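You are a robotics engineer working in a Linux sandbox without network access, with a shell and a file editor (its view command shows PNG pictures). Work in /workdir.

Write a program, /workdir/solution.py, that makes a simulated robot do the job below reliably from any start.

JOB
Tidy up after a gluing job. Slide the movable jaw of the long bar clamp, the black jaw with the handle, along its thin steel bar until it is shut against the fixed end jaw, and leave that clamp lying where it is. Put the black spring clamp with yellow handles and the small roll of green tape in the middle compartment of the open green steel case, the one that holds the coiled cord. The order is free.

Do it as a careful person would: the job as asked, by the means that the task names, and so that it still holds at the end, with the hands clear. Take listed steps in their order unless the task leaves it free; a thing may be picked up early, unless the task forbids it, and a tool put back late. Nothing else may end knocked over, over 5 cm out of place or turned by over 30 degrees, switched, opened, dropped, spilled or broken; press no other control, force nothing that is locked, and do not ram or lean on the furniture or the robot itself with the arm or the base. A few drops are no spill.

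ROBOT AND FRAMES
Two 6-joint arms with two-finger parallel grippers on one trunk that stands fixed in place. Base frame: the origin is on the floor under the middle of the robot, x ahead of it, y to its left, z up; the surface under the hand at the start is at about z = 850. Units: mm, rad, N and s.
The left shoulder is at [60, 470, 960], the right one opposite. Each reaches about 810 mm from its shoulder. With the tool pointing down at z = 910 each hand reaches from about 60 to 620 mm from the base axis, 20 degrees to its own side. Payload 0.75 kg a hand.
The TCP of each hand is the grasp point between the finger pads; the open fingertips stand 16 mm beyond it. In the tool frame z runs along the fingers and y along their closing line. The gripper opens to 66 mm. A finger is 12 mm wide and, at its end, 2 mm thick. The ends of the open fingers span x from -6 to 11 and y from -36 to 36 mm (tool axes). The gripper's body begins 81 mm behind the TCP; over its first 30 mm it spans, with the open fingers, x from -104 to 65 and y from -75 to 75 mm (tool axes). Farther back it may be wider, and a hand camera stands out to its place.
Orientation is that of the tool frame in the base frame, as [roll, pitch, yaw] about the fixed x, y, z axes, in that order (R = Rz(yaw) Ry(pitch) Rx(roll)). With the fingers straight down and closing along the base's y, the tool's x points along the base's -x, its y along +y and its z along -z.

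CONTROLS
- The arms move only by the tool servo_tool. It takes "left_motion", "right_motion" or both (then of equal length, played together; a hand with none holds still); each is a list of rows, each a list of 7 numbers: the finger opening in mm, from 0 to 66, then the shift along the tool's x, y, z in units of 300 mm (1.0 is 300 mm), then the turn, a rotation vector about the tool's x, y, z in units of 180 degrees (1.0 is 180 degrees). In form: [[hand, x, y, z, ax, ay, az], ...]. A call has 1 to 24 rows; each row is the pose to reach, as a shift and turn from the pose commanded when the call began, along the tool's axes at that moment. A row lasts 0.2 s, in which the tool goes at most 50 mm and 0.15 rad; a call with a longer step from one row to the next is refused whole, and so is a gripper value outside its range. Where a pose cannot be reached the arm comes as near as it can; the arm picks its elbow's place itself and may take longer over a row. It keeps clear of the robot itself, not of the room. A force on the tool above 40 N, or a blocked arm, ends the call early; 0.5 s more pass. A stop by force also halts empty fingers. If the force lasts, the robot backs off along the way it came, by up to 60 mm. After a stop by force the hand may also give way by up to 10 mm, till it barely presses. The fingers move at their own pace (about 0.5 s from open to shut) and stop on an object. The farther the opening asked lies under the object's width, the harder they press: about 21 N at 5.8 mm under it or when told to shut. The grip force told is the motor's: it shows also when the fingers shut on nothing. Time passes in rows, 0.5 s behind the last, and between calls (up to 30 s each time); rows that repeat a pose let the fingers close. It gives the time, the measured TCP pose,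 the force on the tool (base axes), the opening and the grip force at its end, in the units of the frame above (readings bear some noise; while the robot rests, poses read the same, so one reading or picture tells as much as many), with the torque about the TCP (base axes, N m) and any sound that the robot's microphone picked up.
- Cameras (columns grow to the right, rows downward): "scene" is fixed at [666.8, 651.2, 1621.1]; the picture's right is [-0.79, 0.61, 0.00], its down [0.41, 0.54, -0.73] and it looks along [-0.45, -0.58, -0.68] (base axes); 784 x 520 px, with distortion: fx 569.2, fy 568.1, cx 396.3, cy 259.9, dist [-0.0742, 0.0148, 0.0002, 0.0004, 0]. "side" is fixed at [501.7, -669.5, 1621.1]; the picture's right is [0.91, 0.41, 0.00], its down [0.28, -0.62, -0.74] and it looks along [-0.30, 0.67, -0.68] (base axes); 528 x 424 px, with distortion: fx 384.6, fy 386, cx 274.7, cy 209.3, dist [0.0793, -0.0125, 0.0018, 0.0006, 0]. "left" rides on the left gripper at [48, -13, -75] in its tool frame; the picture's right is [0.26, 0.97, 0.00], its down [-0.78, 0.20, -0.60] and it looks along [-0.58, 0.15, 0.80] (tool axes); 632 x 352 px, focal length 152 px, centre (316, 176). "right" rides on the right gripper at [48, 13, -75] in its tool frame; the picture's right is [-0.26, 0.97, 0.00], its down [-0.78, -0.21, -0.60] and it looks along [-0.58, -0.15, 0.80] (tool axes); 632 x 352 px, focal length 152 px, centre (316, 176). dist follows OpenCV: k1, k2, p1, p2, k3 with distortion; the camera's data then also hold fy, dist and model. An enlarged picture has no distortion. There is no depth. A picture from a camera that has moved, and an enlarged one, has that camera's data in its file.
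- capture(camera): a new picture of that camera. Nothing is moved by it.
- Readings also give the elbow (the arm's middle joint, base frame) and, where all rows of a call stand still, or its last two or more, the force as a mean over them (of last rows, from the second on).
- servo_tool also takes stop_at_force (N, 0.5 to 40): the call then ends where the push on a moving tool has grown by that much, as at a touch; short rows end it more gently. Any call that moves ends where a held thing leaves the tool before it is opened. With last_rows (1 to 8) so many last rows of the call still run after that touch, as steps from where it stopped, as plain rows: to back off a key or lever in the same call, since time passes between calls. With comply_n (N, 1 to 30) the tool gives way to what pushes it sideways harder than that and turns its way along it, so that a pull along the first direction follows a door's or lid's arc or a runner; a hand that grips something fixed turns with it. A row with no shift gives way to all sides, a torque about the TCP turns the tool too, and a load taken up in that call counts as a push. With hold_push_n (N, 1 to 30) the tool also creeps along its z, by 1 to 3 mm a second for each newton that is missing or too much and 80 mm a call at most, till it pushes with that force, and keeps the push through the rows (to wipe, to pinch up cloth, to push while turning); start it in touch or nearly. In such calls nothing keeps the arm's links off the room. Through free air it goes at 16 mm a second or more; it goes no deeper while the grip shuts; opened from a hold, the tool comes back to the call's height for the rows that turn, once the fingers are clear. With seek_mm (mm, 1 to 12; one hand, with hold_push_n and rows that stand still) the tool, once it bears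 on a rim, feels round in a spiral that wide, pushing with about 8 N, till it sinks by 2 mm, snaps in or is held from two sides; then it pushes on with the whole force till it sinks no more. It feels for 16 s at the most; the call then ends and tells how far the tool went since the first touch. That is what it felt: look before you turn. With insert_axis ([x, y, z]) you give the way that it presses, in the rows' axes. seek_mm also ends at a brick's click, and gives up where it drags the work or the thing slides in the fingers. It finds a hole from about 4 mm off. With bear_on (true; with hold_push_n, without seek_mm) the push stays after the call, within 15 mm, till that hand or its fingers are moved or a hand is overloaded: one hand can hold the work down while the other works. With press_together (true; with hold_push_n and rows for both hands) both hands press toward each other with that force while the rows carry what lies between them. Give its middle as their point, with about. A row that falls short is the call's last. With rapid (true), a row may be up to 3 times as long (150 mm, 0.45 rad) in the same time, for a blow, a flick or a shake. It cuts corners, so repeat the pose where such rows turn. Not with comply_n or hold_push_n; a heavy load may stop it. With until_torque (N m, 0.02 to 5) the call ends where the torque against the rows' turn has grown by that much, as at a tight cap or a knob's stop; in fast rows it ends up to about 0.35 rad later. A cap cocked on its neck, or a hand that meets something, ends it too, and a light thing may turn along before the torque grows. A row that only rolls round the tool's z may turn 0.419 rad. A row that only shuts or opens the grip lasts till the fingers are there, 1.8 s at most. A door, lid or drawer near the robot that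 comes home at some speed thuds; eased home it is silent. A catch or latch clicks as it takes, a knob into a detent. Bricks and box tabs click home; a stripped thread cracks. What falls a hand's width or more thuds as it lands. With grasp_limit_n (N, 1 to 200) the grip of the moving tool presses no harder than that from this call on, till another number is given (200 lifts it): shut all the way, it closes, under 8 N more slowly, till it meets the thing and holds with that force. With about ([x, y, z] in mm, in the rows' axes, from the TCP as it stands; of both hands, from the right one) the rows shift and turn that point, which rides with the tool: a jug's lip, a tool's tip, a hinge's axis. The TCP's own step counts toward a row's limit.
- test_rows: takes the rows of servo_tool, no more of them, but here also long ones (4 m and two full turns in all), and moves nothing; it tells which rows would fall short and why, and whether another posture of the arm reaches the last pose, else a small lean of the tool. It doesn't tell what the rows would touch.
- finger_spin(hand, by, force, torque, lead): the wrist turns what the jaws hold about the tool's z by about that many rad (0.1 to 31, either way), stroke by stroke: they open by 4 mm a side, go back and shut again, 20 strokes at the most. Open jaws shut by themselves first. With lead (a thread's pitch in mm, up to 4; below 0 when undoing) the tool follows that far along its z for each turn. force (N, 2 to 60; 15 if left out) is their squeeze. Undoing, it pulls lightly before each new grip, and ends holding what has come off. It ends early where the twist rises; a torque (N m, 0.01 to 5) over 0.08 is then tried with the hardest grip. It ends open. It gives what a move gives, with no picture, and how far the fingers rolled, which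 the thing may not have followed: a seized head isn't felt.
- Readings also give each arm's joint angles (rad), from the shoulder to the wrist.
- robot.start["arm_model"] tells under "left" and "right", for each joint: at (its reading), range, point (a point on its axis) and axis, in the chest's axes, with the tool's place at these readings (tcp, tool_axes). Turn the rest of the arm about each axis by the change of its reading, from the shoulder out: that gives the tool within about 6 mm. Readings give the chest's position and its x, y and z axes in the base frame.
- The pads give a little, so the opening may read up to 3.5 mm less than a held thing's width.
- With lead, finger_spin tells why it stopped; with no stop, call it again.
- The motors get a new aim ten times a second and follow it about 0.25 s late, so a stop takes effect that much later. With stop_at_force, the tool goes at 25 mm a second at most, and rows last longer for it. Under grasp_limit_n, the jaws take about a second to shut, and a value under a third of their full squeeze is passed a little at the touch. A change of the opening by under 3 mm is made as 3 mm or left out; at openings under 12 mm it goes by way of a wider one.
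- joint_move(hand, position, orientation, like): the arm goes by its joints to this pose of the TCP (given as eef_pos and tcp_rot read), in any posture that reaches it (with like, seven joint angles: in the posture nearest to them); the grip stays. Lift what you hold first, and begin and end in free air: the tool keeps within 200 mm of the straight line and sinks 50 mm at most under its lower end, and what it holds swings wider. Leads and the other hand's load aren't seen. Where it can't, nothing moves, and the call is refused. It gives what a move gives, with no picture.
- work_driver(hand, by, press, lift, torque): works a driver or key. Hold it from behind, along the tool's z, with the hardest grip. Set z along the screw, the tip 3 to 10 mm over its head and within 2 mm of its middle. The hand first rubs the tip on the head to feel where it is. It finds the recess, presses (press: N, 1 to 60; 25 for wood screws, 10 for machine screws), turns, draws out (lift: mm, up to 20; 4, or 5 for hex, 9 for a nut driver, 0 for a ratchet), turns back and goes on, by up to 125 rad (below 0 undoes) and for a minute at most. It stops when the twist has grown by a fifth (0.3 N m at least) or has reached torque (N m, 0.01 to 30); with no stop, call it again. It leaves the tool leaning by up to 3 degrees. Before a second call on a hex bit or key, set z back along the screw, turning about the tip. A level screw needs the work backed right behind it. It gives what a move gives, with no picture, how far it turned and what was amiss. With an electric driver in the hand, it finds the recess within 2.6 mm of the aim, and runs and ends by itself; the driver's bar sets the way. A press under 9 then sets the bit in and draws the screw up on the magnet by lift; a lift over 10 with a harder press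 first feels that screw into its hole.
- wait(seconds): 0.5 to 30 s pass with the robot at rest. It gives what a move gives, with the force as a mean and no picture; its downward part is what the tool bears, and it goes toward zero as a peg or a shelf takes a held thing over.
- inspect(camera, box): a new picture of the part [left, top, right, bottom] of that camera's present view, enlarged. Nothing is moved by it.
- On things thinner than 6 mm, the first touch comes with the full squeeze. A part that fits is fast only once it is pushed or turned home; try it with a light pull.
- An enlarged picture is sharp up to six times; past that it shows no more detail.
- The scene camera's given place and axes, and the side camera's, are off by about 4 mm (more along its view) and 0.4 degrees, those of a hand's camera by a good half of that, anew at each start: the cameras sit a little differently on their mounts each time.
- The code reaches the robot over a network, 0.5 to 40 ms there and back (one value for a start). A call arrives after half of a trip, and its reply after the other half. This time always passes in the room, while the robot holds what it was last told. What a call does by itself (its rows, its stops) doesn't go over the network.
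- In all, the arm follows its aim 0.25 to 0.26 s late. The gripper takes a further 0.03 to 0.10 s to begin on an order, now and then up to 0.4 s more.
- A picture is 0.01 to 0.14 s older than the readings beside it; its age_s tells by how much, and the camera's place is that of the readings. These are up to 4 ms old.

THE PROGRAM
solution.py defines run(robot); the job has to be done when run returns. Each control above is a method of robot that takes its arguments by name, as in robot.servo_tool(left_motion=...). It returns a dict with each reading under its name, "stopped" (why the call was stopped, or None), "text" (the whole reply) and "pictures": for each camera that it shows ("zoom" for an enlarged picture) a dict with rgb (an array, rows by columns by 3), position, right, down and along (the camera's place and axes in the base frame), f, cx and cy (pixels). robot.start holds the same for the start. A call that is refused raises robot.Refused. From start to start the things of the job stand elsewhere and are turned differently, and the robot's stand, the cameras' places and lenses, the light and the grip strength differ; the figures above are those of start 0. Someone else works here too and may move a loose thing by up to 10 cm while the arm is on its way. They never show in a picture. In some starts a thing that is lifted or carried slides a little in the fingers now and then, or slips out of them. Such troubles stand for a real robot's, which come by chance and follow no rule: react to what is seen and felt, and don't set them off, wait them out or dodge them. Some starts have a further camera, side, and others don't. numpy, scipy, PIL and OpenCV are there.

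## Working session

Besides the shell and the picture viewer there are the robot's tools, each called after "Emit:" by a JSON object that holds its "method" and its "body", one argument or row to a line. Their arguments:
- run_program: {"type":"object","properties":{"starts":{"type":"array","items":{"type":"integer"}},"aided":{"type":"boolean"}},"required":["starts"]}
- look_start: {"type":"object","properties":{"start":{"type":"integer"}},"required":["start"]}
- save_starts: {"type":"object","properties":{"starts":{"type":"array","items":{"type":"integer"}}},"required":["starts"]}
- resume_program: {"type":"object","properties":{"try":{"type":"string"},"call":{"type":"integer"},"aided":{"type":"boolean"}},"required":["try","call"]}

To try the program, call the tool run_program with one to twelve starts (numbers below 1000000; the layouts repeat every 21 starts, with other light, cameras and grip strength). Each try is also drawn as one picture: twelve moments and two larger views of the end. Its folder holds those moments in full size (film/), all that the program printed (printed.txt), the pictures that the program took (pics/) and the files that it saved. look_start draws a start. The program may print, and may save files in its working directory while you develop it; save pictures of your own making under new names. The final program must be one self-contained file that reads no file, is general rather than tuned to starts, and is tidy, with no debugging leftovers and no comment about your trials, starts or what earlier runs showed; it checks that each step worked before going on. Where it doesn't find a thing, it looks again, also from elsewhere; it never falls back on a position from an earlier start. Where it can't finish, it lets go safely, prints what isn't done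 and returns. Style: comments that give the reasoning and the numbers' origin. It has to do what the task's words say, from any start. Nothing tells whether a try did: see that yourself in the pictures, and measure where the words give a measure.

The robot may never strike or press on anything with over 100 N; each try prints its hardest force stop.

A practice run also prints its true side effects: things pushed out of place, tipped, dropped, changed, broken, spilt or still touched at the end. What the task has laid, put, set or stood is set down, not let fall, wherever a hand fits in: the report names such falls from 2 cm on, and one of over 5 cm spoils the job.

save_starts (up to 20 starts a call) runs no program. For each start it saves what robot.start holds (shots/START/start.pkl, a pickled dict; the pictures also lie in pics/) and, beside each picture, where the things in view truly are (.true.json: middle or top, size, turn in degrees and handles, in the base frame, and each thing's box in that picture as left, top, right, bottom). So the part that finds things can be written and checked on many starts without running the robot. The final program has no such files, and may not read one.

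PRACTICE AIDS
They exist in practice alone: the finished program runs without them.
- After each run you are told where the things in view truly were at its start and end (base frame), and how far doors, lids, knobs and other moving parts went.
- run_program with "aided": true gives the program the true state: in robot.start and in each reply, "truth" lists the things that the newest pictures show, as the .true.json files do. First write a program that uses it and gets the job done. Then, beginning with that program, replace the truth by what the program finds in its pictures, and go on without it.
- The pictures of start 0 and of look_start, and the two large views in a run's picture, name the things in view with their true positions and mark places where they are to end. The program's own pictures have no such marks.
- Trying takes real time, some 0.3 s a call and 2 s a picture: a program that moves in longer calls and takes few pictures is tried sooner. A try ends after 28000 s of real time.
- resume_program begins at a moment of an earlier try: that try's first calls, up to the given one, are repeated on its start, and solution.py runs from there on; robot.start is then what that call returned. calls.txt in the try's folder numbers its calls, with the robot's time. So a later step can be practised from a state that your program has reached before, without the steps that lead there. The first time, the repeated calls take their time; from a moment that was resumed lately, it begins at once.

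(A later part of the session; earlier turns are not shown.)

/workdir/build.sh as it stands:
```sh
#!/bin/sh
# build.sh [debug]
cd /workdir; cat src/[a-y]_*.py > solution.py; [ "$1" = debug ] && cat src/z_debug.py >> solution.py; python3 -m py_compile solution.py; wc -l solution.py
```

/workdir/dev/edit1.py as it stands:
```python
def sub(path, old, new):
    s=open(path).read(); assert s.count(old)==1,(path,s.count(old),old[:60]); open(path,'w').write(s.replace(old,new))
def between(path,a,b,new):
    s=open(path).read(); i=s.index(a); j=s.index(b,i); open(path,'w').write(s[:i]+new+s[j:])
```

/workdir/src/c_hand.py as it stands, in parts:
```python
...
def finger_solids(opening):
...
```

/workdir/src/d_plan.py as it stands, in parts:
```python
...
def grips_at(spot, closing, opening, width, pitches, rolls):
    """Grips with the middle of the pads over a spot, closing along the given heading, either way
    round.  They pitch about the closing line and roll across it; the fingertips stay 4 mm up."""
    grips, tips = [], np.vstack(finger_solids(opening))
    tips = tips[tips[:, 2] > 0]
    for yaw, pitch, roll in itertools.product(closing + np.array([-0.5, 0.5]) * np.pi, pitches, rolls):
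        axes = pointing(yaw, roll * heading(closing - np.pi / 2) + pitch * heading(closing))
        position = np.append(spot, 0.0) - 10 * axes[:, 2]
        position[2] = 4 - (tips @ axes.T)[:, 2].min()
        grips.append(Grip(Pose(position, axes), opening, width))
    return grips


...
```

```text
truly, at the start (base frame, mm): bar clamp jaw middle [330.0, -300.0, 864.0], slid to 100.0 (shut -35.0, open 300.0); spring clamp middle [538.0, 40.0, 862.0], turned 56.0 degrees; steel case middle bay top [367.0, 355.0, 854.0], turned -90.0 degrees; insulating tape middle [315.0, -21.0, 859.0], turned -1.0 degrees; steel drill case latch middle [254.0, 200.0, 902.0], turned to 172.0 degrees (shut 0.0, open 172.0); square battery middle [351.0, 216.0, 883.0], turned 90.0 degrees; old cordless drill middle [456.0, 255.0, 883.0], turned 90.0 degrees; bar clamp middle [308.0, -284.0, 864.0], turned 0.0 degrees; old cordless drill trigger middle [463.0, 254.0, 883.0], slid to -0.0 (shut 0.0, open 8.0); steel case handle middle [229.0, 347.0, 897.0], turned to 28.2 degrees (shut 0.0, open 85.0); sanding block middle [580.0, -150.0, 865.0], turned -10.0 degrees; box charger plug middle [446.0, 305.0, 871.0], turned -174.0 degrees; box charger cord middle [365.0, 375.0, 871.0]; steel drill case middle [406.0, 350.0, 896.0], turned -90.0 degrees; old cordless drill chuck middle [508.0, 362.0, 882.0], turned to 0.4 degrees (shut 0.0, open 360.0)
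truly, at the end (base frame, mm): bar clamp jaw middle [332.0, -439.0, 864.0], slid to -35.0 (shut -35.0, open 300.0); spring clamp middle [346.0, 344.0, 880.0], turned 6.0 degrees; steel case middle bay top [367.0, 355.0, 854.0], turned -90.0 degrees; insulating tape middle [372.0, 401.0, 870.0], turned 158.0 degrees; steel drill case latch middle [254.0, 200.0, 902.0], turned to 172.0 degrees (shut 0.0, open 172.0); steel case handle middle [229.0, 347.0, 897.0], turned to 28.3 degrees (shut 0.0, open 85.0); square battery middle [351.0, 216.0, 883.0], turned 90.0 degrees; bar clamp middle [307.0, -288.0, 860.0], turned 1.0 degrees; box charger cord middle [365.0, 372.0, 869.0]; steel drill case middle [406.0, 350.0, 896.0], turned -90.0 degrees; box charger plug middle [446.0, 305.0, 871.0], turned 100.0 degrees; old cordless drill trigger middle [463.0, 254.0, 883.0], slid to -0.0 (shut 0.0, open 8.0); old cordless drill middle [456.0, 255.0, 883.0], turned 90.0 degrees; box charger middle [388.0, 492.0, 903.0], turned -90.0 degrees; old cordless drill chuck middle [508.0, 362.0, 882.0], turned to 0.4 degrees (shut 0.0, open 360.0)
truly, parts that move: bar clamp jaw slides from -35 (shut) to 300 (open) mm: 100 at the start, -35 to 100.1 on the way, -35 at the end; steel drill case latch turns from 0 (shut) to 172 (open) degrees: 172 at the start, 172 to 172 on the way, 172 at the end; old cordless drill trigger slides from 0 (shut) to 8 (open) mm: -0 at the start, -0 to -0 on the way, -0 at the end; steel case handle turns from 0 (shut) to 85 (open) degrees: 28.2 at the start, 28.2 to 28.3 on the way, 28.3 at the end; old cordless drill chuck turns from 0 (shut) to 360 (open) degrees: 0.4 at the start, 0.4 to 0.4 on the way, 0.4 at the end; steel drill case latch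 turns from 0 (shut) to 172 (open) degrees: 172 at the start, 172 to 172 on the way, 172 at the end; steel drill case latch turns from 0 (shut) to 172 (open) degrees: 172 at the start, 172 to 172 on the way, 172 at the end; steel drill case lid turns from 0 (shut) to 121 (open) degrees: 121 at the start, 121 to 121 on the way, 121 at the end
Setback: the fingers didn't get hold as they should.
Setback: the fingers didn't get hold as they should.
Setback: the spring clamp lies elsewhere now.

start 218: the program ran to its end; ended at 182 s after 149 calls; force stops 0; side effects: none; picture: runs/014_start218/film.png
truly, at the start (base frame, mm): bar clamp jaw middle [330.0, -300.0, 864.0], slid to 100.0 (shut -35.0, open 300.0); spring clamp middle [469.0, 43.0, 862.0], turned 39.0 degrees; steel case middle bay top [367.0, 355.0, 854.0], turned -90.0 degrees; insulating tape middle [279.0, -19.0, 859.0], turned -6.0 degrees; steel drill case latch middle [254.0, 200.0, 902.0], turned to 172.0 degrees (shut 0.0, open 172.0); square battery catch middle [332.0, 177.0, 883.0], turned to -0.0 degrees (shut 0.0, open 7.0); square battery middle [351.0, 216.0, 883.0], turned 90.0 degrees; old cordless drill middle [456.0, 255.0, 883.0], turned 90.0 degrees; old cordless drill trigger middle [463.0, 254.0, 883.0], slid to -0.0 (shut 0.0, open 8.0); steel case handle middle [229.0, 347.0, 897.0], turned to 28.2 degrees (shut 0.0, open 85.0); box charger plug middle [446.0, 305.0, 871.0], turned -174.0 degrees; bar clamp middle [308.0, -284.0, 864.0], turned 0.0 degrees; box charger cord middle [365.0, 375.0, 871.0]; sanding block middle [580.0, -150.0, 865.0], turned -10.0 degrees; old cordless drill direction switch middle [540.0, 280.0, 882.0], slid to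 0.0 (shut 0.0, open 12.0); steel drill case middle [406.0, 350.0, 896.0], turned -90.0 degrees
truly, at the end (base frame, mm): bar clamp jaw middle [331.0, -439.0, 864.0], slid to -35.0 (shut -35.0, open 300.0); spring clamp middle [352.0, 346.0, 880.0], turned 6.0 degrees; steel case middle bay top [367.0, 355.0, 854.0], turned -90.0 degrees; insulating tape middle [370.0, 401.0, 872.0], turned 103.0 degrees; steel drill case latch middle [254.0, 200.0, 902.0], turned to 172.0 degrees (shut 0.0, open 172.0); steel case handle middle [229.0, 347.0, 897.0], turned to 28.2 degrees (shut 0.0, open 85.0); square battery middle [351.0, 216.0, 883.0], turned 90.0 degrees; bar clamp middle [305.0, -289.0, 860.0], turned 1.0 degrees; box charger cord middle [364.0, 375.0, 870.0]; steel drill case middle [406.0, 350.0, 896.0], turned -90.0 degrees; box charger plug middle [446.0, 305.0, 871.0], turned 124.0 degrees; old cordless drill trigger middle [463.0, 254.0, 883.0], slid to -0.0 (shut 0.0, open 8.0); old cordless drill middle [456.0, 255.0, 883.0], turned 90.0 degrees; box charger middle [388.0, 492.0, 903.0], turned -90.0 degrees
truly, parts that move: bar clamp jaw slides from -35 (shut) to 300 (open) mm: 100 at the start, -35 to 100.1 on the way, -35 at the end; steel drill case latch turns from 0 (shut) to 172 (open) degrees: 172 at the start, 172 to 172 on the way, 172 at the end; square battery catch turns from 0 (shut) to 7 (open) degrees: -0 at the start, -0 to -0 on the way, -0 at the end; old cordless drill trigger slides from 0 (shut) to 8 (open) mm: -0 at the start, -0 to -0 on the way, -0 at the end; steel case handle turns from 0 (shut) to 85 (open) degrees: 28.2 at the start, 28.2 to 28.2 on the way, 28.2 at the end; old cordless drill direction switch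 slides from 0 (shut) to 12 (open) mm: 0 at the start, 0 to 0 on the way, 0 at the end; steel drill case latch turns from 0 (shut) to 172 (open) degrees: 172 at the start, 172 to 172 on the way, 172 at the end; steel drill case latch turns from 0 (shut) to 172 (open) degrees: 172 at the start, 172 to 172 on the way, 172 at the end

start 219: the program ran to its end; ended at 181 s after 161 calls; force stops 0; side effects: none; picture: runs/014_start219/film.png
truly, at the start (base frame, mm): bar clamp jaw middle [380.0, -299.0, 864.0], slid to 100.0 (shut -35.0, open 300.0); spring clamp middle [554.0, -7.0, 862.0], turned -19.0 degrees; steel case middle bay top [417.0, 355.0, 854.0], turned -90.0 degrees; insulating tape middle [391.0, -37.0, 859.0], turned 67.0 degrees; steel drill case latch middle [304.0, 200.0, 902.0], turned to 172.0 degrees (shut 0.0, open 172.0); square battery middle [401.0, 216.0, 883.0], turned 90.0 degrees; bar clamp middle [358.0, -284.0, 864.0], turned 0.0 degrees; steel case handle middle [279.0, 347.0, 897.0], turned to 28.2 degrees (shut 0.0, open 85.0); old cordless drill middle [506.0, 255.0, 883.0], turned 90.0 degrees; old cordless drill trigger middle [513.0, 254.0, 883.0], slid to -0.0 (shut 0.0, open 8.0); box charger plug middle [495.0, 305.0, 871.0], turned -174.0 degrees; sanding block middle [630.0, -150.0, 865.0], turned -10.0 degrees; box charger cord middle [415.0, 375.0, 871.0]
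truly, at the end (base frame, mm): bar clamp jaw middle [381.0, -437.0, 864.0], slid to -35.0 (shut -35.0, open 300.0); spring clamp middle [401.0, 349.0, 879.0], turned 3.0 degrees; steel case middle bay top [417.0, 355.0, 854.0], turned -90.0 degrees; insulating tape middle [428.0, 402.0, 871.0], turned 166.0 degrees; steel case handle middle [279.0, 347.0, 897.0], turned to 28.3 degrees (shut 0.0, open 85.0); square battery middle [401.0, 216.0, 883.0], turned 90.0 degrees; box charger cord middle [416.0, 375.0, 870.0]; bar clamp middle [357.0, -287.0, 860.0], turned 1.0 degrees; steel drill case middle [456.0, 350.0, 896.0], turned -90.0 degrees; box charger plug middle [496.0, 304.0, 871.0], turned 71.0 degrees; box charger middle [437.0, 492.0, 903.0], turned -90.0 degrees; old cordless drill trigger middle [513.0, 254.0, 883.0], slid to -0.0 (shut 0.0, open 8.0); old cordless drill middle [506.0, 255.0, 883.0], turned 90.0 degrees
truly, parts that move: bar clamp jaw slides from -35 (shut) to 300 (open) mm: 100 at the start, -35 to 100.1 on the way, -35 at the end; steel drill case latch turns from 0 (shut) to 172 (open) degrees: 172 at the start, 172 to 172 on the way, 172 at the end; steel case handle turns from 0 (shut) to 85 (open) degrees: 28.2 at the start, 28.2 to 28.3 on the way, 28.3 at the end; old cordless drill trigger slides from 0 (shut) to 8 (open) mm: -0 at the start, -0 to -0 on the way, -0 at the end; steel drill case latch turns from 0 (shut) to 172 (open) degrees: 172 at the start, 172 to 172 on the way, 172 at the end; steel drill case latch turns from 0 (shut) to 172 (open) degrees: 172 at the start, 172 to 172 on the way, 172 at the end; old cordless drill chuck turns from 0 (shut) to 360 (open) degrees: 0.4 at the start, 0.4 to 0.4 on the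 way, 0.4 at the end; steel drill case lid turns from 0 (shut) to 121 (open) degrees: 121 at the start, 121 to 121 on the way, 121 at the end

start 220: the program ran to its end; ended at 171 s after 152 calls; force stops 0; side effects: none; picture: runs/014_start220/film.png
truly, at the start (base frame, mm): bar clamp jaw middle [330.0, -299.0, 864.0], slid to 100.0 (shut -35.0, open 300.0); spring clamp middle [466.0, 31.0, 862.0], turned -56.0 degrees; steel case middle bay top [367.0, 355.0, 854.0], turned -90.0 degrees; insulating tape middle [347.0, 79.0, 859.0], turned -2.0 degrees; steel drill case latch middle [254.0, 200.0, 902.0], turned to 172.0 degrees (shut 0.0, open 172.0); square battery catch middle [332.0, 177.0, 883.0], turned to -0.0 degrees (shut 0.0, open 7.0); square battery middle [351.0, 216.0, 883.0], turned 90.0 degrees; old cordless drill middle [456.0, 255.0, 883.0], turned 90.0 degrees; bar clamp middle [308.0, -284.0, 864.0], turned 0.0 degrees; old cordless drill trigger middle [463.0, 254.0, 883.0], slid to -0.0 (shut 0.0, open 8.0); steel case handle middle [229.0, 347.0, 897.0], turned to 28.2 degrees (shut 0.0, open 85.0); sanding block middle [580.0, -150.0, 865.0], turned -10.0 degrees; box charger plug middle [445.0, 305.0, 871.0], turned -174.0 degrees; box charger cord middle [365.0, 375.0, 871.0]; steel drill case middle [406.0, 350.0, 896.0], turned -90.0 degrees; old cordless drill chuck middle [508.0, 362.0, 882.0], turned to 0.4 degrees (shut 0.0, open 360.0)
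truly, at the end (base frame, mm): bar clamp jaw middle [332.0, -436.0, 864.0], slid to -35.0 (shut -35.0, open 300.0); spring clamp middle [345.0, 349.0, 882.0], turned 5.0 degrees; steel case middle bay top [367.0, 355.0, 854.0], turned -90.0 degrees; insulating tape middle [374.0, 405.0, 870.0], turned 131.0 degrees; steel drill case latch middle [254.0, 200.0, 902.0], turned to 172.0 degrees (shut 0.0, open 172.0); steel case handle middle [229.0, 347.0, 897.0], turned to 28.3 degrees (shut 0.0, open 85.0); square battery middle [351.0, 216.0, 883.0], turned 90.0 degrees; bar clamp middle [309.0, -285.0, 860.0], turned 1.0 degrees; box charger cord middle [364.0, 375.0, 869.0]; steel drill case middle [406.0, 350.0, 896.0], turned -90.0 degrees; box charger plug middle [445.0, 305.0, 871.0], turned 169.0 degrees; old cordless drill trigger middle [463.0, 254.0, 883.0], slid to -0.0 (shut 0.0, open 8.0); old cordless drill middle [456.0, 255.0, 883.0], turned 90.0 degrees; box charger middle [387.0, 492.0, 903.0], turned -90.0 degrees; old cordless drill chuck middle [508.0, 362.0, 882.0], turned to 0.4 degrees (shut 0.0, open 360.0)
truly, parts that move: bar clamp jaw slides from -35 (shut) to 300 (open) mm: 100 at the start, -35 to 100 on the way, -35 at the end; steel drill case latch turns from 0 (shut) to 172 (open) degrees: 172 at the start, 172 to 172 on the way, 172 at the end; square battery catch turns from 0 (shut) to 7 (open) degrees: -0 at the start, -0 to -0 on the way, -0 at the end; old cordless drill trigger slides from 0 (shut) to 8 (open) mm: -0 at the start, -0 to -0 on the way, -0 at the end; steel case handle turns from 0 (shut) to 85 (open) degrees: 28.2 at the start, 28.2 to 28.3 on the way, 28.3 at the end; old cordless drill chuck turns from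 0 (shut) to 360 (open) degrees: 0.4 at the start, 0.4 to 0.4 on the way, 0.4 at the end; steel drill case latch turns from 0 (shut) to 172 (open) degrees: 172 at the start, 172 to 172 on the way, 172 at the end; steel drill case latch turns from 0 (shut) to 172 (open) degrees: 172 at the start, 172 to 172 on the way, 172 at the end

start 221: the program ran to its end; ended at 167 s after 146 calls; force stops 0; side effects: none; picture: runs/014_start221/film.png
truly, at the start (base frame, mm): bar clamp jaw middle [330.0, -300.0, 864.0], slid to 100.0 (shut -35.0, open 300.0); spring clamp middle [453.0, 4.0, 862.0], turned -136.0 degrees; steel case middle bay top [367.0, 355.0, 854.0], turned -90.0 degrees; insulating tape middle [286.0, 100.0, 859.0], turned 86.0 degrees; steel drill case latch middle [254.0, 200.0, 902.0], turned to 172.0 degrees (shut 0.0, open 172.0); square battery catch middle [332.0, 177.0, 883.0], turned to -0.0 degrees (shut 0.0, open 7.0); square battery middle [351.0, 216.0, 883.0], turned 90.0 degrees; old cordless drill middle [456.0, 255.0, 883.0], turned 90.0 degrees; old cordless drill trigger middle [463.0, 254.0, 883.0], slid to -0.0 (shut 0.0, open 8.0); steel case handle middle [229.0, 347.0, 897.0], turned to 28.2 degrees (shut 0.0, open 85.0); box charger plug middle [446.0, 305.0, 871.0], turned -174.0 degrees; bar clamp middle [308.0, -284.0, 864.0], turned 0.0 degrees; box charger cord middle [365.0, 375.0, 871.0]; steel drill case middle [406.0, 350.0, 896.0], turned -90.0 degrees; sanding block middle [580.0, -150.0, 865.0], turned -10.0 degrees; old cordless drill chuck middle [508.0, 362.0, 882.0], turned to 0.4 degrees (shut 0.0, open 360.0)
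truly, at the end (base frame, mm): bar clamp jaw middle [330.0, -437.0, 864.0], slid to -35.0 (shut -35.0, open 300.0); spring clamp middle [353.0, 342.0, 883.0], turned 7.0 degrees; steel case middle bay top [367.0, 355.0, 854.0], turned -90.0 degrees; insulating tape middle [377.0, 395.0, 871.0], turned 104.0 degrees; steel drill case latch middle [254.0, 200.0, 902.0], turned to 172.0 degrees (shut 0.0, open 172.0); steel case handle middle [229.0, 347.0, 897.0], turned to 28.4 degrees (shut 0.0, open 85.0); square battery middle [351.0, 216.0, 883.0], turned 90.0 degrees; steel drill case latch middle [254.0, 500.0, 902.0], turned to 172.0 degrees (shut 0.0, open 172.0); box charger cord middle [366.0, 375.0, 870.0]; bar clamp middle [306.0, -287.0, 860.0], turned 1.0 degrees; steel drill case middle [406.0, 350.0, 896.0], turned -90.0 degrees; box charger plug middle [447.0, 304.0, 871.0], turned -56.0 degrees; old cordless drill trigger middle [463.0, 254.0, 883.0], slid to -0.0 (shut 0.0, open 8.0); old cordless drill middle [456.0, 255.0, 883.0], turned 90.0 degrees; box charger middle [388.0, 492.0, 903.0], turned -90.0 degrees; old cordless drill chuck middle [508.0, 362.0, 882.0], turned to 0.4 degrees (shut 0.0, open 360.0)
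truly, parts that move: bar clamp jaw slides from -35 (shut) to 300 (open) mm: 100 at the start, -35 to 100.1 on the way, -35 at the end; steel drill case latch turns from 0 (shut) to 172 (open) degrees: 172 at the start, 172 to 172 on the way, 172 at the end; square battery catch turns from 0 (shut) to 7 (open) degrees: -0 at the start, -0 to -0 on the way, -0 at the end; old cordless drill trigger slides from 0 (shut) to 8 (open) mm: -0 at the start, -0 to -0 on the way, -0 at the end; steel case handle turns from 0 (shut) to 85 (open) degrees: 28.2 at the start, 28.2 to 28.4 on the way, 28.4 at the end; old cordless drill chuck turns from 0 (shut) to 360 (open) degrees: 0.4 at the start, 0.4 to 0.4 on the way, 0.4 at the end; steel drill case latch turns from 0 (shut) to 172 (open) degrees: 172 at the start, 172 to 172 on the way, 172 at the end; steel drill case latch turns from 0 (shut) to 172 (open) degrees: 172 at the start, 172 to 172 on the way, 172 at the end
```

```bash
cd /workdir && for r in 210 215; do echo "== $r"; grep -n -B7 -A12 "held thing left the tool; the" runs/014_start$r/log.txt | cut -c1-230 | head -34; done
```

```text
== 210
83-  * follow_loose  spring clamp P(449.5,37.0,248.6d,g0.0,z850) -> S(P(449.5,37.0,248.6d,g0.0,z850) m=0.71 sh=0.53) 0.0s
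84-mv l t=81.5 by [  1.2  -1.  -12. ] to [[442.8  28.7 893.1] yaw -111 lean [-7.8 -4.3]] err [-0.1 -1.1  5.1] 0.5d F [ 3.8 -4.9  5.4] w 65.8 q7 -1.17 st 568   
85-mv l t=82.4 by [  0.8   0.5 -12. ] to [[443.5  28.1 886.2] yaw -111 lean [-7.8 -4.3]] err [-0.8 -1.6  3. ] 0.3d F [ 1.2 -3.   6.2] w 65.8 q7 -1.18 st 568   
86-mv l t=83.3 by [  1.8   0.9 -12. ] to [[444.4  27.4 877.2] yaw -111 lean [-7.8 -4.3]] err [-1.5  0.4 -2.5] 0.6d F [-8.   8.5  1.8] w 65.8 q7 -1.18 st 567   
87-grip l 0.0 -> 56.2 27.9 [[444.1  27.4 874.4] yaw -112 lean [-7.6 -4.1]]
88-  * take left G([[10.8 -1.2 27. ] yaw -0 lean [ 6.9 -5.7]] o66 w54) P(449.5,37.0,248.6d,g0.0,z850) -> None 0.0s
89-  * pick left spring clamp G([[10.8 -1.2 27. ] yaw -0 lean [ 6.9 -5.7]] o66 w54) -> P(449.5,37.0,248.6d,g0.0,z850) 1.3s
90:mv l t=86.3 by [ 0.  0. 60.] to [[444.1  27.4 934.4] yaw -112 lean [-9.3 -5.6]] err [ -2.2   1.8 -26.5] 2.6d F [-9.  11.  -3.6] w 0.0 q7 -1.18 st 573 stopped in row 3 (left hand): the held thing left the tool; the commanded pos
91-  ! put the left hand was stopped, as the held thing left the tool
92-PRINT Setback: the left hand was stopped, as the held thing left the tool.
93-grip l 12.0 -> 12.0 0.1 [[442.2  29.8 908. ] yaw -112 lean [-7.4 -3.7]]
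94-mv l t=88.6 by [-4.3  1.7 43. ] to [[437.9  31.5 951. ] yaw -112 lean [-7.4 -3.7]] err [  0.    1.8 -17.5] 1.7d F [-1.   1.8 -7.2] w 12.0 q7 -1.18 st 580   
95-mv l t=89.5 by [-0.  -1.8 17.5] to [[437.9  31.5 951. ] yaw -112 lean [-7.4 -3.7]] err [-0.1  1.4 -1.2] 0.3d F [-0.7  1.1 -7.5] w 12.0 q7 -1.18 st 581   
96-  * release left -> None 0.0s
97-  * let_go  -> None 0.0s
98-mv l t=93.2 by [-71.3 310.9 122.2] to [[ 366.5  343.8 1072. ] yaw -22 lean [ 0. -0.]] err [-2.8 -0.9  5.4] 2.3d F [12.2 -6.3  4.5] w 66.0 q7 -0.06 st 449   
99-mv l t=94.0 by [ 2.8  0.9 -5.4] to [[ 366.5  343.8 1072. ] yaw -22 lean [ 0. -0.]] err [-4.8  4.   5.2] 0.8d F [-9.4  4.9 -7.9] w 66.0 q7 -0.04 st 449   
100-mv l t=94.7 by [ 4.8 -4.  -5.2] to [[ 366.5  343.8 1072. ] yaw -22 lean [ 0. -0.]] err [-0.   1.4  1.3] 0.2d F [-9.9  6.  -7.3] w 66.0 q7 -0.04 st 452   
101-look l #9 fix=True d [-2.2 -4.5  0.8] [-0.4  0.2 -0.5] off [ 0.8  6.6 -0.7] tw [-1.   3.2  5. ]
102-  * missing  -> ['spring clamp'] 0.3s
== 215
73-mv l t=72.0 by [  0.4   0.4 -12. ] to [[607.3  92.7 876.1] yaw -49 lean [-21.6 -18.8]] err [ 0.9 -0.   2.9] 0.1d F [ 3.7 -3.1  5.7] w 65.3 q7 -0.33 st 569   
74-mv l t=72.7 by [-0.9  0.1 -4.9] to [[607.3  92.8 874.1] yaw -49 lean [-21.6 -18.8]] err [-0.1  0.6 -0.5] 0.1d F [ 4.  -2.9  5.2] w 65.3 q7 -0.33 st 567   
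75-grip l 0.0 -> 55.6 28.5 [[607.4  93.  872.7] yaw -49 lean [-21.7 -18.8]]
76-  * take left G([[14.2  0.  24.1] yaw -0 lean [ -0.  -28.6]] o66 w54) P(598.0,103.5,311.1d,g0.0,z850) -> None 0.0s
77-  * pick left spring clamp G([[14.2  0.  24.1] yaw -0 lean [ -0.  -28.6]] o66 w54) -> P(598.0,103.5,311.1d,g0.0,z850) 1.2s
78-mv l t=75.0 by [ 0.  0. 75.] to [[607.4  93.  947.7] yaw -49 lean [-23.7 -21.6]] err [ -2.    1.3 -35.3] 3.1d F [-0.5 -0.5 -8.9] w 55.6 q7 -0.32 st 572   
79-mv l t=75.9 by [ 2.  -1.3 35.3] to [[607.4  93.  947.7] yaw -49 lean [-23.7 -21.6]] err [-0.3  0.9 -0.3] 0.5d F [ 1.9 -0.8 -8.5] w 55.6 q7 -0.32 st 573   
80:mv l t=78.3 by [-116.7   22.     0.3] to [[490.4 115.9 947.7] yaw -89 lean [-28.7  -0.5]] err [ 3.  -1.4 10.1] 1.7d F [-3.4  0.9 -0.6] w 0.0 q7 -1.16 st 514 stopped in row 6 (left hand): the held thing left the tool; the comman
81-  ! put the left hand was stopped, as the held thing left the tool
82-PRINT Setback: the left hand was stopped, as the held thing left the tool.
83-grip l 12.0 -> 12.1 0.1 [[493.6 114.5 957.7] yaw -89 lean [-29.5  -1.9]]
84-mv l t=80.5 by [-1.1 -0.  43. ] to [[ 492.5  114.5 1000.7] yaw -89 lean [-29.5  -1.9]] err [  0.1  -0.3 -17. ] 1.7d F [ 1.   0.1 -8.7] w 12.1 q7 -1.10 st 528   
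85-mv l t=81.4 by [-0.1  0.3 17. ] to [[ 492.5  114.5 1000.7] yaw -89 lean [-29.5  -1.9]] err [-0.1  0.2  1.9] 0.2d F [-0.1 -0.8 -7.9] w 12.1 q7 -1.09 st 530   
86-  * release left -> None 0.0s
87-  * let_go  -> None 0.0s
88-mv l t=85.0 by [-17.5 334.2  69.4] to [[ 474.9  448.8 1072. ] yaw -3 lean [ 0. -0.]] err [-0.9  0.9  0.3] 2.0d F [ 2.4 -0.8 -5.8] w 66.1 q7 0.01 st 507   
89-look l #8 fix=False d [0. 0. 0.] [0. 0. 0.] off [ 8.   3.1 -1.3] tw [ 0.7  1.9 -1.8]
90-  * missing  -> ['spring clamp'] 0.1s
91-mv l t=87.8 by [-344.  -219.7   27.7] to [[ 130.  230. 1100.] yaw -0 lean [ 0. -0.]] err [-0.8  0.5 -1.3] 2.4d F [-1.1  8.1 -9.9] w 66.1 q7 1.40 st 418   
92-  * find_loose  spring clamp -> S(P(505.0,102.5,271.7d,g0.0,z850) m=0.79 sh=1.00) 0.7s
```

```bash
cd /workdir && grep -v "^mv" runs/014_start217/log.txt | cut -c1-210 | sed -n 18,75p
```

```text
  * release left -> None 0.0s
  * put left tape G([[-21.1  -8.   21.8] yaw -70 lean [-0.1  0.3]] o34 w16) P(357.3,402.8,160.3d,g0.0,z864) -> None 0.3s
look l #4 fix=False d [0. 0. 0.] [0. 0. 0.] off [-15.1   6.    1.3] tw [-1.7  0.6  4. ]
  * missing  -> ['spring clamp'] 0.7s
  * plan spring clamp -> left G([[-23.   30.   29.3] yaw 169 lean [-30.3  -5.8]] o32 w13) P(410.0,50.0,95.7d,g0.0,z850) 3.1s
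look l #5 fix=True d [ 2.3  2.1 -0.5] [-1.3  0.6 -0.5] off [-12.8   8.    0.8] tw [-2.7  1.7  3.5]
  * follow_loose  spring clamp P(544.5,40.0,55.7d,g0.0,z850) -> S(P(545.5,40.0,54.0d,g0.0,z850) m=0.72 sh=0.67) 0.0s
look l #6 fix=True d [ 0.3  0.6 -0.8] [-0.1 -0.1  0.3] off [-12.5   8.7   0.1] tw [-2.7  1.6  3.7]
  * follow_loose  spring clamp P(545.5,40.0,54.0d,g0.0,z850) -> S(P(546.5,40.0,54.0d,g0.0,z850) m=0.79 sh=0.65) 0.0s
grip l 0.0 -> 0.0 25.7 [[510.4  36.2 884.6] yaw -137 lean [-13.4 -28.6]]
grip l 32.0 -> 32.0 0.2 [[509.5  35.5 883.9] yaw -137 lean [-13.6 -28.3]]
  * release left 32 -> None 0.0s
  ! take the fingers didn't get hold as they should
  ! pick the fingers didn't get hold as they should
PRINT Setback: the fingers didn't get hold as they should.
  * let_go  -> None 0.0s
  * plan spring clamp -> left G([[-24.8  30.3  30.7] yaw -11 lean [-32.5 -17.1]] o32 w13) P(410.0,50.0,94.0d,g0.0,z850) 3.0s
look l #7 fix=True d [-1.7 -0.5 -1. ] [-0.5 -0.1 -0.6] off [-14.2   8.1  -1. ] tw [-3.2  1.6  3.2]
  * follow_loose  spring clamp P(546.5,40.0,54.0d,g0.0,z850) -> S(P(552.0,31.0,57.4d,g0.0,z850) m=0.58 sh=0.72) 0.0s
look l #8 fix=True d [ 0.4  0.4 -0.4] [ 0.1 -0.1  0.2] off [-13.8   8.5  -1.4] tw [-3.1  1.5  3.3]
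  * follow_loose  spring clamp P(552.0,31.0,57.4d,g0.0,z850) -> S(P(552.0,30.0,56.6d,g0.0,z850) m=0.59 sh=0.83) 0.0s
grip l 0.0 -> 0.0 25.7 [[515.8  24.  884.7] yaw 46 lean [ -4.4 -37.2]]
grip l 32.0 -> 32.0 0.0 [[515.4  24.2 882.9] yaw 45 lean [ -4.4 -36.9]]
  * release left 32 -> None 0.0s
  ! take the fingers didn't get hold as they should
  ! pick the fingers didn't get hold as they should
PRINT Setback: the fingers didn't get hold as they should.
  * let_go  -> None 0.0s
  * plan spring clamp -> left G([[-21.1  29.7  28.9] yaw 169 lean [-28.1   5.4]] o32 w13) P(390.0,30.0,116.6d,g0.0,z850) 1.9s
look l #9 fix=True d [ 1.1 -0.7  3.6] [0.9 0.5 0.2] off [-12.7   7.8   2.2] tw [-2.2  1.9  3.6]
  * follow_loose  spring clamp P(552.0,30.0,56.6d,g0.0,z850) -> None 0.0s
  * find_loose  spring clamp 352 752 -170 230 850.0 -> S(P(569.0,1.5,49.3d,g0.0,z850) m=0.70 sh=0.77) 0.4s
  ! pick the spring clamp lies elsewhere now
PRINT Setback: the spring clamp lies elsewhere now.
  * let_go  -> None 0.0s
  * plan spring clamp -> right G([[-28.  -22.9  28.9] yaw 11 lean [-13.2 -37.5]] o32 w13) P(410.0,50.0,69.3d,g0.0,z850) 3.7s
look r #10 fix=True d [-19.3  15.    6.7] [-1.5 -3.4  3.1] off [-19.3  15.    6.7] tw [-1.5 -3.4  3.1]
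  * follow_loose  spring clamp P(569.0,1.5,49.3d,g0.0,z850) -> S(P(567.0,2.0,49.3d,g0.0,z850) m=0.66 sh=0.50) 0.0s
look r #11 fix=True d [ 1.9  1.  -1.5] [-0.4  0.1  0.1] off [-17.4  16.1   5.2] tw [-2.  -3.2  3.3]
  * follow_loose  spring clamp P(567.0,2.0,49.3d,g0.0,z850) -> S(P(567.0,3.0,48.4d,g0.0,z850) m=0.61 sh=0.60) 0.0s
look r #12 fix=True d [-0.7 -0.4 -0.1] [ 0.2 -0.1  0.2] off [-18.1  15.7   5.1] tw [-1.8 -3.4  3.4]
  * follow_loose  spring clamp P(567.0,3.0,48.4d,g0.0,z850) -> S(P(566.5,3.0,48.4d,g0.0,z850) m=0.60 sh=0.61) 0.0s
grip r 0.0 -> 16.7 33.2 [[565.3 -33.2 880.1] yaw 59 lean [ 19.4 -34.9]]
  * take right G([[-28.  -22.9  28.9] yaw 11 lean [-13.2 -37.5]] o32 w13) P(566.5,3.0,48.4d,g0.0,z850) -> None 0.0s
  * pick right spring clamp G([[-28.  -22.9  28.9] yaw 11 lean [-13.2 -37.5]] o32 w13) -> P(566.5,3.0,48.4d,g0.0,z850) 1.8s
look r #13 fix=True d [-2.5 -1.9  1.3] [ 0.6 -0.1 -0.2] off [-20.6  13.8   6.4] tw [-0.5 -3.8  3.2]
  * follow_loose  spring clamp P(408.7,48.2,68.9d,g0.0,z913) -> None 0.0s
grip r 27.6 -> 27.5 0.0 [[423.   15.  878.7] yaw 80 lean [ 30.5 -25.6]]
  * release right -> None 0.0s
  * put right spring clamp G([[-27.9 -23.1  30.1] yaw 11 lean [-13.2 -37.7]] o32 w13) P(410.0,50.0,69.3d,g0.0,z850) -> None 0.4s
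  * plan spring clamp -> left G([[10.  0. 22.] yaw 180 lean [-0. -0.]] o66 w54) P(339.6,333.8,6.0d,g0.0,z862) 0.1s
look l #14 fix=True d [-0.8 -1.1 -0.6] [ 0.6 -0.5  0.1] off [-13.8   6.5   1.5] tw [-1.4  1.4  3.7]
  * follow_loose  spring clamp P(410.0,50.0,69.3d,g0.0,z850) -> S(P(413.5,52.5,59.0d,g0.0,z850) m=0.84 sh=0.70) 0.1s
look l #15 fix=True d [0.3 1.2 0.6] [ 0.3 -0.1  0.1] off [-13.5   7.7   2.1] tw [-1.2  1.2  3.9]
  * follow_loose  spring clamp P(413.5,52.5,59.0d,g0.0,z850) -> S(P(414.0,53.0,59.9d,g0.0,z850) m=0.83 sh=1.00) 0.0s
grip l 0.0 -> 55.1 33.1 [[419.1  63.1 868.9] yaw -120 lean [0.2 0.3]]
  * take left G([[10.  0. 22.] yaw 180 lean [-0. -0.]] o66 w54) P(414.0,53.0,59.9d,g0.0,z850) -> None 0.0s
  * pick left spring clamp G([[10.  0. 22.] yaw 180 lean [-0. -0.]] o66 w54) -> P(414.0,53.0,59.9d,g0.0,z850) 1.3s
```

```bash
cd /workdir && n=$(grep -n "plan spring clamp" runs/014_start217/log.txt | head -1 | cut -d: -f1); sed -n "$n,$((n+48))p" runs/014_start217/log.txt | cut -c1-200
```

```text
  * plan spring clamp -> left G([[-23.   30.   29.3] yaw 169 lean [-30.3  -5.8]] o32 w13) P(410.0,50.0,95.7d,g0.0,z850) 3.1s
mv l t=65.3 by [ 145.7 -297.7 -103.8] to [[494.9  51.3 972.3] yaw -135 lean [-12.2 -28.3]] err [-0.6 -0.1 10.1] 0.7d F [-16.4  18.4  -3.9] w 32.0 q7 -1.52 st 555   
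mv l t=66.0 by [  0.6   0.1 -10.1] to [[494.9  51.3 972.3] yaw -135 lean [-12.2 -28.3]] err [ 1.2 -3.4  7.2] 1.0d F [-0.1 -1.   5.1] w 32.0 q7 -1.54 st 554   
mv l t=66.8 by [-1.2  3.4 -7.2] to [[494.9  51.3 972.3] yaw -135 lean [-12.2 -28.3]] err [-0.3 -0.8 -2.3] 0.3d F [ 3.8 -5.   5.8] w 32.0 q7 -1.53 st 551   
mv l t=67.5 by [  0.3   0.8 -12.7] to [[494.9  51.3 957.3] yaw -135 lean [-12.2 -28.3]] err [ 0.4 -0.   2.8] 0.1d F [ 0.7 -1.3  6. ] w 32.0 q7 -1.52 st 548   
look l #5 fix=True d [ 2.3  2.1 -0.5] [-1.3  0.6 -0.5] off [-12.8   8.    0.8] tw [-2.7  1.7  3.5]
  * follow_loose  spring clamp P(544.5,40.0,55.7d,g0.0,z850) -> S(P(545.5,40.0,54.0d,g0.0,z850) m=0.72 sh=0.67) 0.0s
mv l t=69.0 by [ -1.3  -0.6 -47.3] to [[496.2  52.8 912.3] yaw -137 lean [-13.1 -27.9]] err [ 1.5  1.8 -0.1] 0.4d F [ 3.  -3.8  5.8] w 32.0 q7 -1.50 st 536   
mv l t=69.7 by [-1.5 -1.8  0.1] to [[496.2  52.8 912.3] yaw -137 lean [-13.1 -27.9]] err [ 1.   1.2 -1.5] 0.1d F [-0.3  1.7  4.6] w 32.0 q7 -1.49 st 536   
look l #6 fix=True d [ 0.3  0.6 -0.8] [-0.1 -0.1  0.3] off [-12.5   8.7   0.1] tw [-2.7  1.6  3.7]
  * follow_loose  spring clamp P(545.5,40.0,54.0d,g0.0,z850) -> S(P(546.5,40.0,54.0d,g0.0,z850) m=0.79 sh=0.65) 0.0s
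mv l t=71.4 by [  4.3  -6.1 -12. ] to [[501.9  48.5 898. ] yaw -137 lean [-13.1 -27.9]] err [-3.4  3.6 -5.3] 1.1d F [-15.2  17.9   1.6] w 32.0 q7 -1.49 st 538   
mv l t=72.5 by [  9.7 -12.3 -12. ] to [[508.2  39.8 880.7] yaw -137 lean [-13.1 -27.9]] err [ 0.3 -1.5  0.5] 0.2d F [-14.9  18.4   1.4] w 32.0 q7 -1.49 st 549   
grip l 0.0 -> 0.0 25.7 [[510.4  36.2 884.6] yaw -137 lean [-13.4 -28.6]]
grip l 32.0 -> 32.0 0.2 [[509.5  35.5 883.9] yaw -137 lean [-13.6 -28.3]]
mv l t=76.1 by [-15.4  18.4  43. ] to [[494.1  53.8 926.9] yaw -137 lean [-13.6 -28.3]] err [ -0.3  -0.7 -24.3] 1.8d F [ 15. -17.  -5.] w 32.0 q7 -1.50 st 536   
mv l t=77.0 by [ 0.3  0.7 24.3] to [[494.1  53.8 926.9] yaw -137 lean [-13.6 -28.3]] err [-1.2  0.8 -2.9] 0.7d F [  8.3 -10.4  -5.2] w 32.0 q7 -1.51 st 535   
  * release left 32 -> None 0.0s
  ! take the fingers didn't get hold as they should
  ! pick the fingers didn't get hold as they should
PRINT Setback: the fingers didn't get hold as they should.
  * let_go  -> None 0.0s
  * plan spring clamp -> left G([[-24.8  30.3  30.7] yaw -11 lean [-32.5 -17.1]] o32 w13) P(410.0,50.0,94.0d,g0.0,z850) 3.0s
mv l t=80.8 by [ 0.  0. 15.] to [[492.9  54.7 939. ] yaw -137 lean [-13.3 -28. ]] err [-1.4  3.  -2.8] 0.5d F [-1.4  1.1 -9.3] w 32.0 q7 -1.52 st 537   
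mv l t=87.0 by [ 5.5 -6.  22.5] to [[497.   51.7 958.7] yaw 43 lean [ -5.2 -36.3]] err [ 1.2  1.  18.3] 1.6d F [-7.3 11.2 -4.2] w 32.0 q7 1.76 st 548   
mv l t=87.8 by [ -1.2  -1.  -18.3] to [[497.   51.7 958.7] yaw 43 lean [ -5.2 -36.3]] err [-0.  -0.9 13.3] 1.5d F [-4.8  5.1  2.4] w 32.0 q7 1.78 st 548   
mv l t=88.5 by [  0.    0.9 -13.3] to [[497.   51.7 958.7] yaw 43 lean [ -5.2 -36.3]] err [-0.2 -1.5  3.1] 0.5d F [ 1.6 -4.3  6.6] w 32.0 q7 1.78 st 548   
look l #7 fix=True d [-1.7 -0.5 -1. ] [-0.5 -0.1 -0.6] off [-14.2   8.1  -1. ] tw [-3.2  1.6  3.2]
  * follow_loose  spring clamp P(546.5,40.0,54.0d,g0.0,z850) -> S(P(552.0,31.0,57.4d,g0.0,z850) m=0.58 sh=0.72) 0.0s
mv l t=89.8 by [  6.8  -9.9 -47.1] to [[501.9  39.7 913.7] yaw 47 lean [ -3.1 -36.6]] err [-0.9  3.5 -6.4] 1.0d F [-16.   20.8  -1.1] w 32.0 q7 1.89 st 554   
mv l t=90.5 by [ 0.9 -3.5  6.4] to [[501.9  39.7 913.7] yaw 47 lean [ -3.1 -36.6]] err [ 0.9 -1.  -0.8] 0.3d F [-15.9  21.1  -2. ] w 32.0 q7 1.90 st 557   
look l #8 fix=True d [ 0.4  0.4 -0.4] [ 0.1 -0.1  0.2] off [-13.8   8.5  -1.4] tw [-3.1  1.5  3.3]
  * follow_loose  spring clamp P(552.0,31.0,57.4d,g0.0,z850) -> S(P(552.0,30.0,56.6d,g0.0,z850) m=0.59 sh=0.83) 0.0s
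mv l t=91.8 by [  3.7  -4.9 -12. ] to [[506.9  34.1 900.4] yaw 46 lean [ -3.6 -36.5]] err [-1.2  0.  -0.6] 0.5d F [-16.9  19.9   0.2] w 32.0 q7 1.88 st 560   
mv l t=92.9 by [  5.2  -5.2 -12. ] to [[510.9  29.  887.8] yaw 46 lean [ -3.6 -36.5]] err [-0.8 -1.8  1.1] 0.2d F [-13.6  16.3   1.4] w 32.0 q7 1.88 st 564   
mv l t=93.8 by [ 3.  -1.2 -8.3] to [[513.1  26.  880.7] yaw 46 lean [ -3.6 -36.5]] err [ 0.1 -0.   0.2] 0.3d F [-16.9  21.1   1.3] w 32.0 q7 1.87 st 566   
grip l 0.0 -> 0.0 25.7 [[515.8  24.  884.7] yaw 46 lean [ -4.4 -37.2]]
grip l 32.0 -> 32.0 0.0 [[515.4  24.2 882.9] yaw 45 lean [ -4.4 -36.9]]
mv l t=97.4 by [-14.8  18.2  43. ] to [[500.6  42.4 925.9] yaw 45 lean [ -4.4 -36.9]] err [  0.4   0.3 -24.4] 1.9d F [ 17.1 -21.5  -3.7] w 32.0 q7 1.87 st 553   
mv l t=98.3 by [-0.4 -0.3 24.4] to [[500.6  42.4 925.9] yaw 45 lean [ -4.4 -36.9]] err [-0.3  1.3 -0.6] 0.2d F [ 16.  -19.8  -2.7] w 32.0 q7 1.87 st 551   
  * release left 32 -> None 0.0s
  ! take the fingers didn't get hold as they should
  ! pick the fingers didn't get hold as they should
PRINT Setback: the fingers didn't get hold as they should.
  * let_go  -> None 0.0s
  * plan spring clamp -> left G([[-21.1  29.7  28.9] yaw 169 lean [-28.1   5.4]] o32 w13) P(390.0,30.0,116.6d,g0.0,z850) 1.9s
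mv l t=101.0 by [ 0.  0. 15.] to [[500.3  43.7 940.3] yaw 46 lean [ -4.2 -36.9]] err [-1.5  2.1 -5.7] 0.8d F [-1.3  2.4 -9.4] w 32.0 q7 1.84 st 553   
mv l t=107.3 by [ 3.9 -4.4 22.3] to [[502.7  41.3 956.9] yaw -134 lean [-20.  -20.5]] err [-1.6 -1.8  6.9] 0.8d F [-2.1  1.8 -6.7] w 32.0 q7 -1.64 st 567   
mv l t=108.0 by [ 1.6  1.8 -6.9] to [[502.7  41.3 956.9] yaw -134 lean [-20.  -20.5]] err [-0.2 -0.3  7.7] 0.8d F [-2.7  1.5 -4.5] w 32.0 q7 -1.64 st 567   
```

```bash
cd /workdir && for f in runs/01[234]*/log.txt; do grep -B3 "take .* o32 w13\|! take" $f | grep -v "release\|^--\|truth" | grep "^grip . 0.0\|take" | cut -c1-170 | sed "s|^|$(echo $f | cut -d/ -f2) |"; done; grep -h "! take" -B8 runs/012*/log.txt | grep "^grip" 
```

```text
012_start17 grip l 0.0 -> 15.6 32.6 [[551.5 111.5 878.8] yaw -22 lean [  5.7 -39.7]]
012_start17   * take left G([[-16.   27.1  28.9] yaw 169 lean [-13.2  37.5]] o32 w13) P(541.5,143.0,169.3d,g0.0,z850) -> None 0.0s
012_start17 grip l 0.0 -> 15.2 32.7 [[546.9 116.1 878.3] yaw -23 lean [  5.  -39.5]]
012_start17   * take left G([[-16.   27.1  28.9] yaw 169 lean [-13.2  37.5]] o32 w13) P(536.5,146.0,168.0d,g0.0,z850) -> None 0.0s
012_start3 grip l 0.0 -> 15.4 32.5 [[464.3  59.3 876.8] yaw -41 lean [  7.9 -22. ]]
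012_start3   * take left G([[-19.4  28.   28.8] yaw 169 lean [-17.5  15. ]] o32 w13) P(461.0,92.5,150.4d,g0.0,z850) -> None 0.0s
012_start6 grip l 0.0 -> 15.9 28.2 [[492.4 102.3 878.1] yaw -39 lean [  8.6 -21.9]]
012_start6   * take left G([[-19.4  28.   28.8] yaw 169 lean [-17.5  15. ]] o32 w13) P(487.5,135.0,152.1d,g0.0,z850) -> None 0.0s
012_start7 grip l 0.0 -> 16.4 32.1 [[527.2  35.6 877.7] yaw -136 lean [-20.8 -19.9]]
012_start7   * take left G([[-21.1  29.7  28.9] yaw 169 lean [-28.1   5.4]] o32 w13) P(563.0,35.5,54.4d,g0.0,z850) -> None 0.0s
012_start9 grip r 0.0 -> 16.6 33.1 [[516.7 -46.5 878.5] yaw -7 lean [28.1 -3.6]]
012_start9   * take right G([[-21.1 -29.7  28.9] yaw 11 lean [28.1  5.4]] o32 w13) P(548.0,-26.0,341.1d,g0.0,z850) -> None 0.0s
014_start213 grip l 0.0 -> 16.2 26.7 [[455.4  68.4 879.5] yaw -40 lean [  7.9 -21.8]]
014_start213   * take left G([[-19.4  28.   28.8] yaw 169 lean [-17.5  15. ]] o32 w13) P(452.5,102.0,150.8d,g0.0,z850) -> None 0.0s
014_start216 grip l 0.0 -> 15.9 20.8 [[478.3 100.7 875.4] yaw -39 lean [  8.8 -21.3]]
014_start216   * take left G([[-19.4  28.   28.8] yaw 169 lean [-17.5  15. ]] o32 w13) P(475.0,133.0,151.7d,g0.0,z850) -> None 0.0s
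014_start217   ! take the fingers didn't get hold as they should
014_start217   ! take the fingers didn't get hold as they should
014_start217 grip r 0.0 -> 16.7 33.2 [[565.3 -33.2 880.1] yaw 59 lean [ 19.4 -34.9]]
014_start217   * take right G([[-28.  -22.9  28.9] yaw 11 lean [-13.2 -37.5]] o32 w13) P(566.5,3.0,48.4d,g0.0,z850) -> None 0.0s
014_start219 grip r 0.0 -> 17.1 27.2 [[523.7 -53.6 878. ] yaw -7 lean [28.5 -3.2]]
014_start219   * take right G([[-21.1 -29.7  28.9] yaw 11 lean [28.1  5.4]] o32 w13) P(553.0,-32.5,342.0d,g0.0,z850) -> None 0.0s
```

```bash
cd /workdir && cat > dev/e.py <<'EOF'
from edit1 import *
sub('src/d_plan.py', '''They pitch about the closing line and roll across it; the fingertips stay 4 mm up."""
    grips, tips = [], np.vstack(finger_solids(opening))
''', '''They pitch about the closing line and roll across it.  Once shut on the thing, the lower
    fingertip is 4 mm up: any higher, and the upper one of a rolled hand would ride over the thing."""
    grips, tips = [], np.vstack(finger_solids(width))
''')
EOF
python3 dev/e.py && ./build.sh debug
```

```text
1514 solution.py
```

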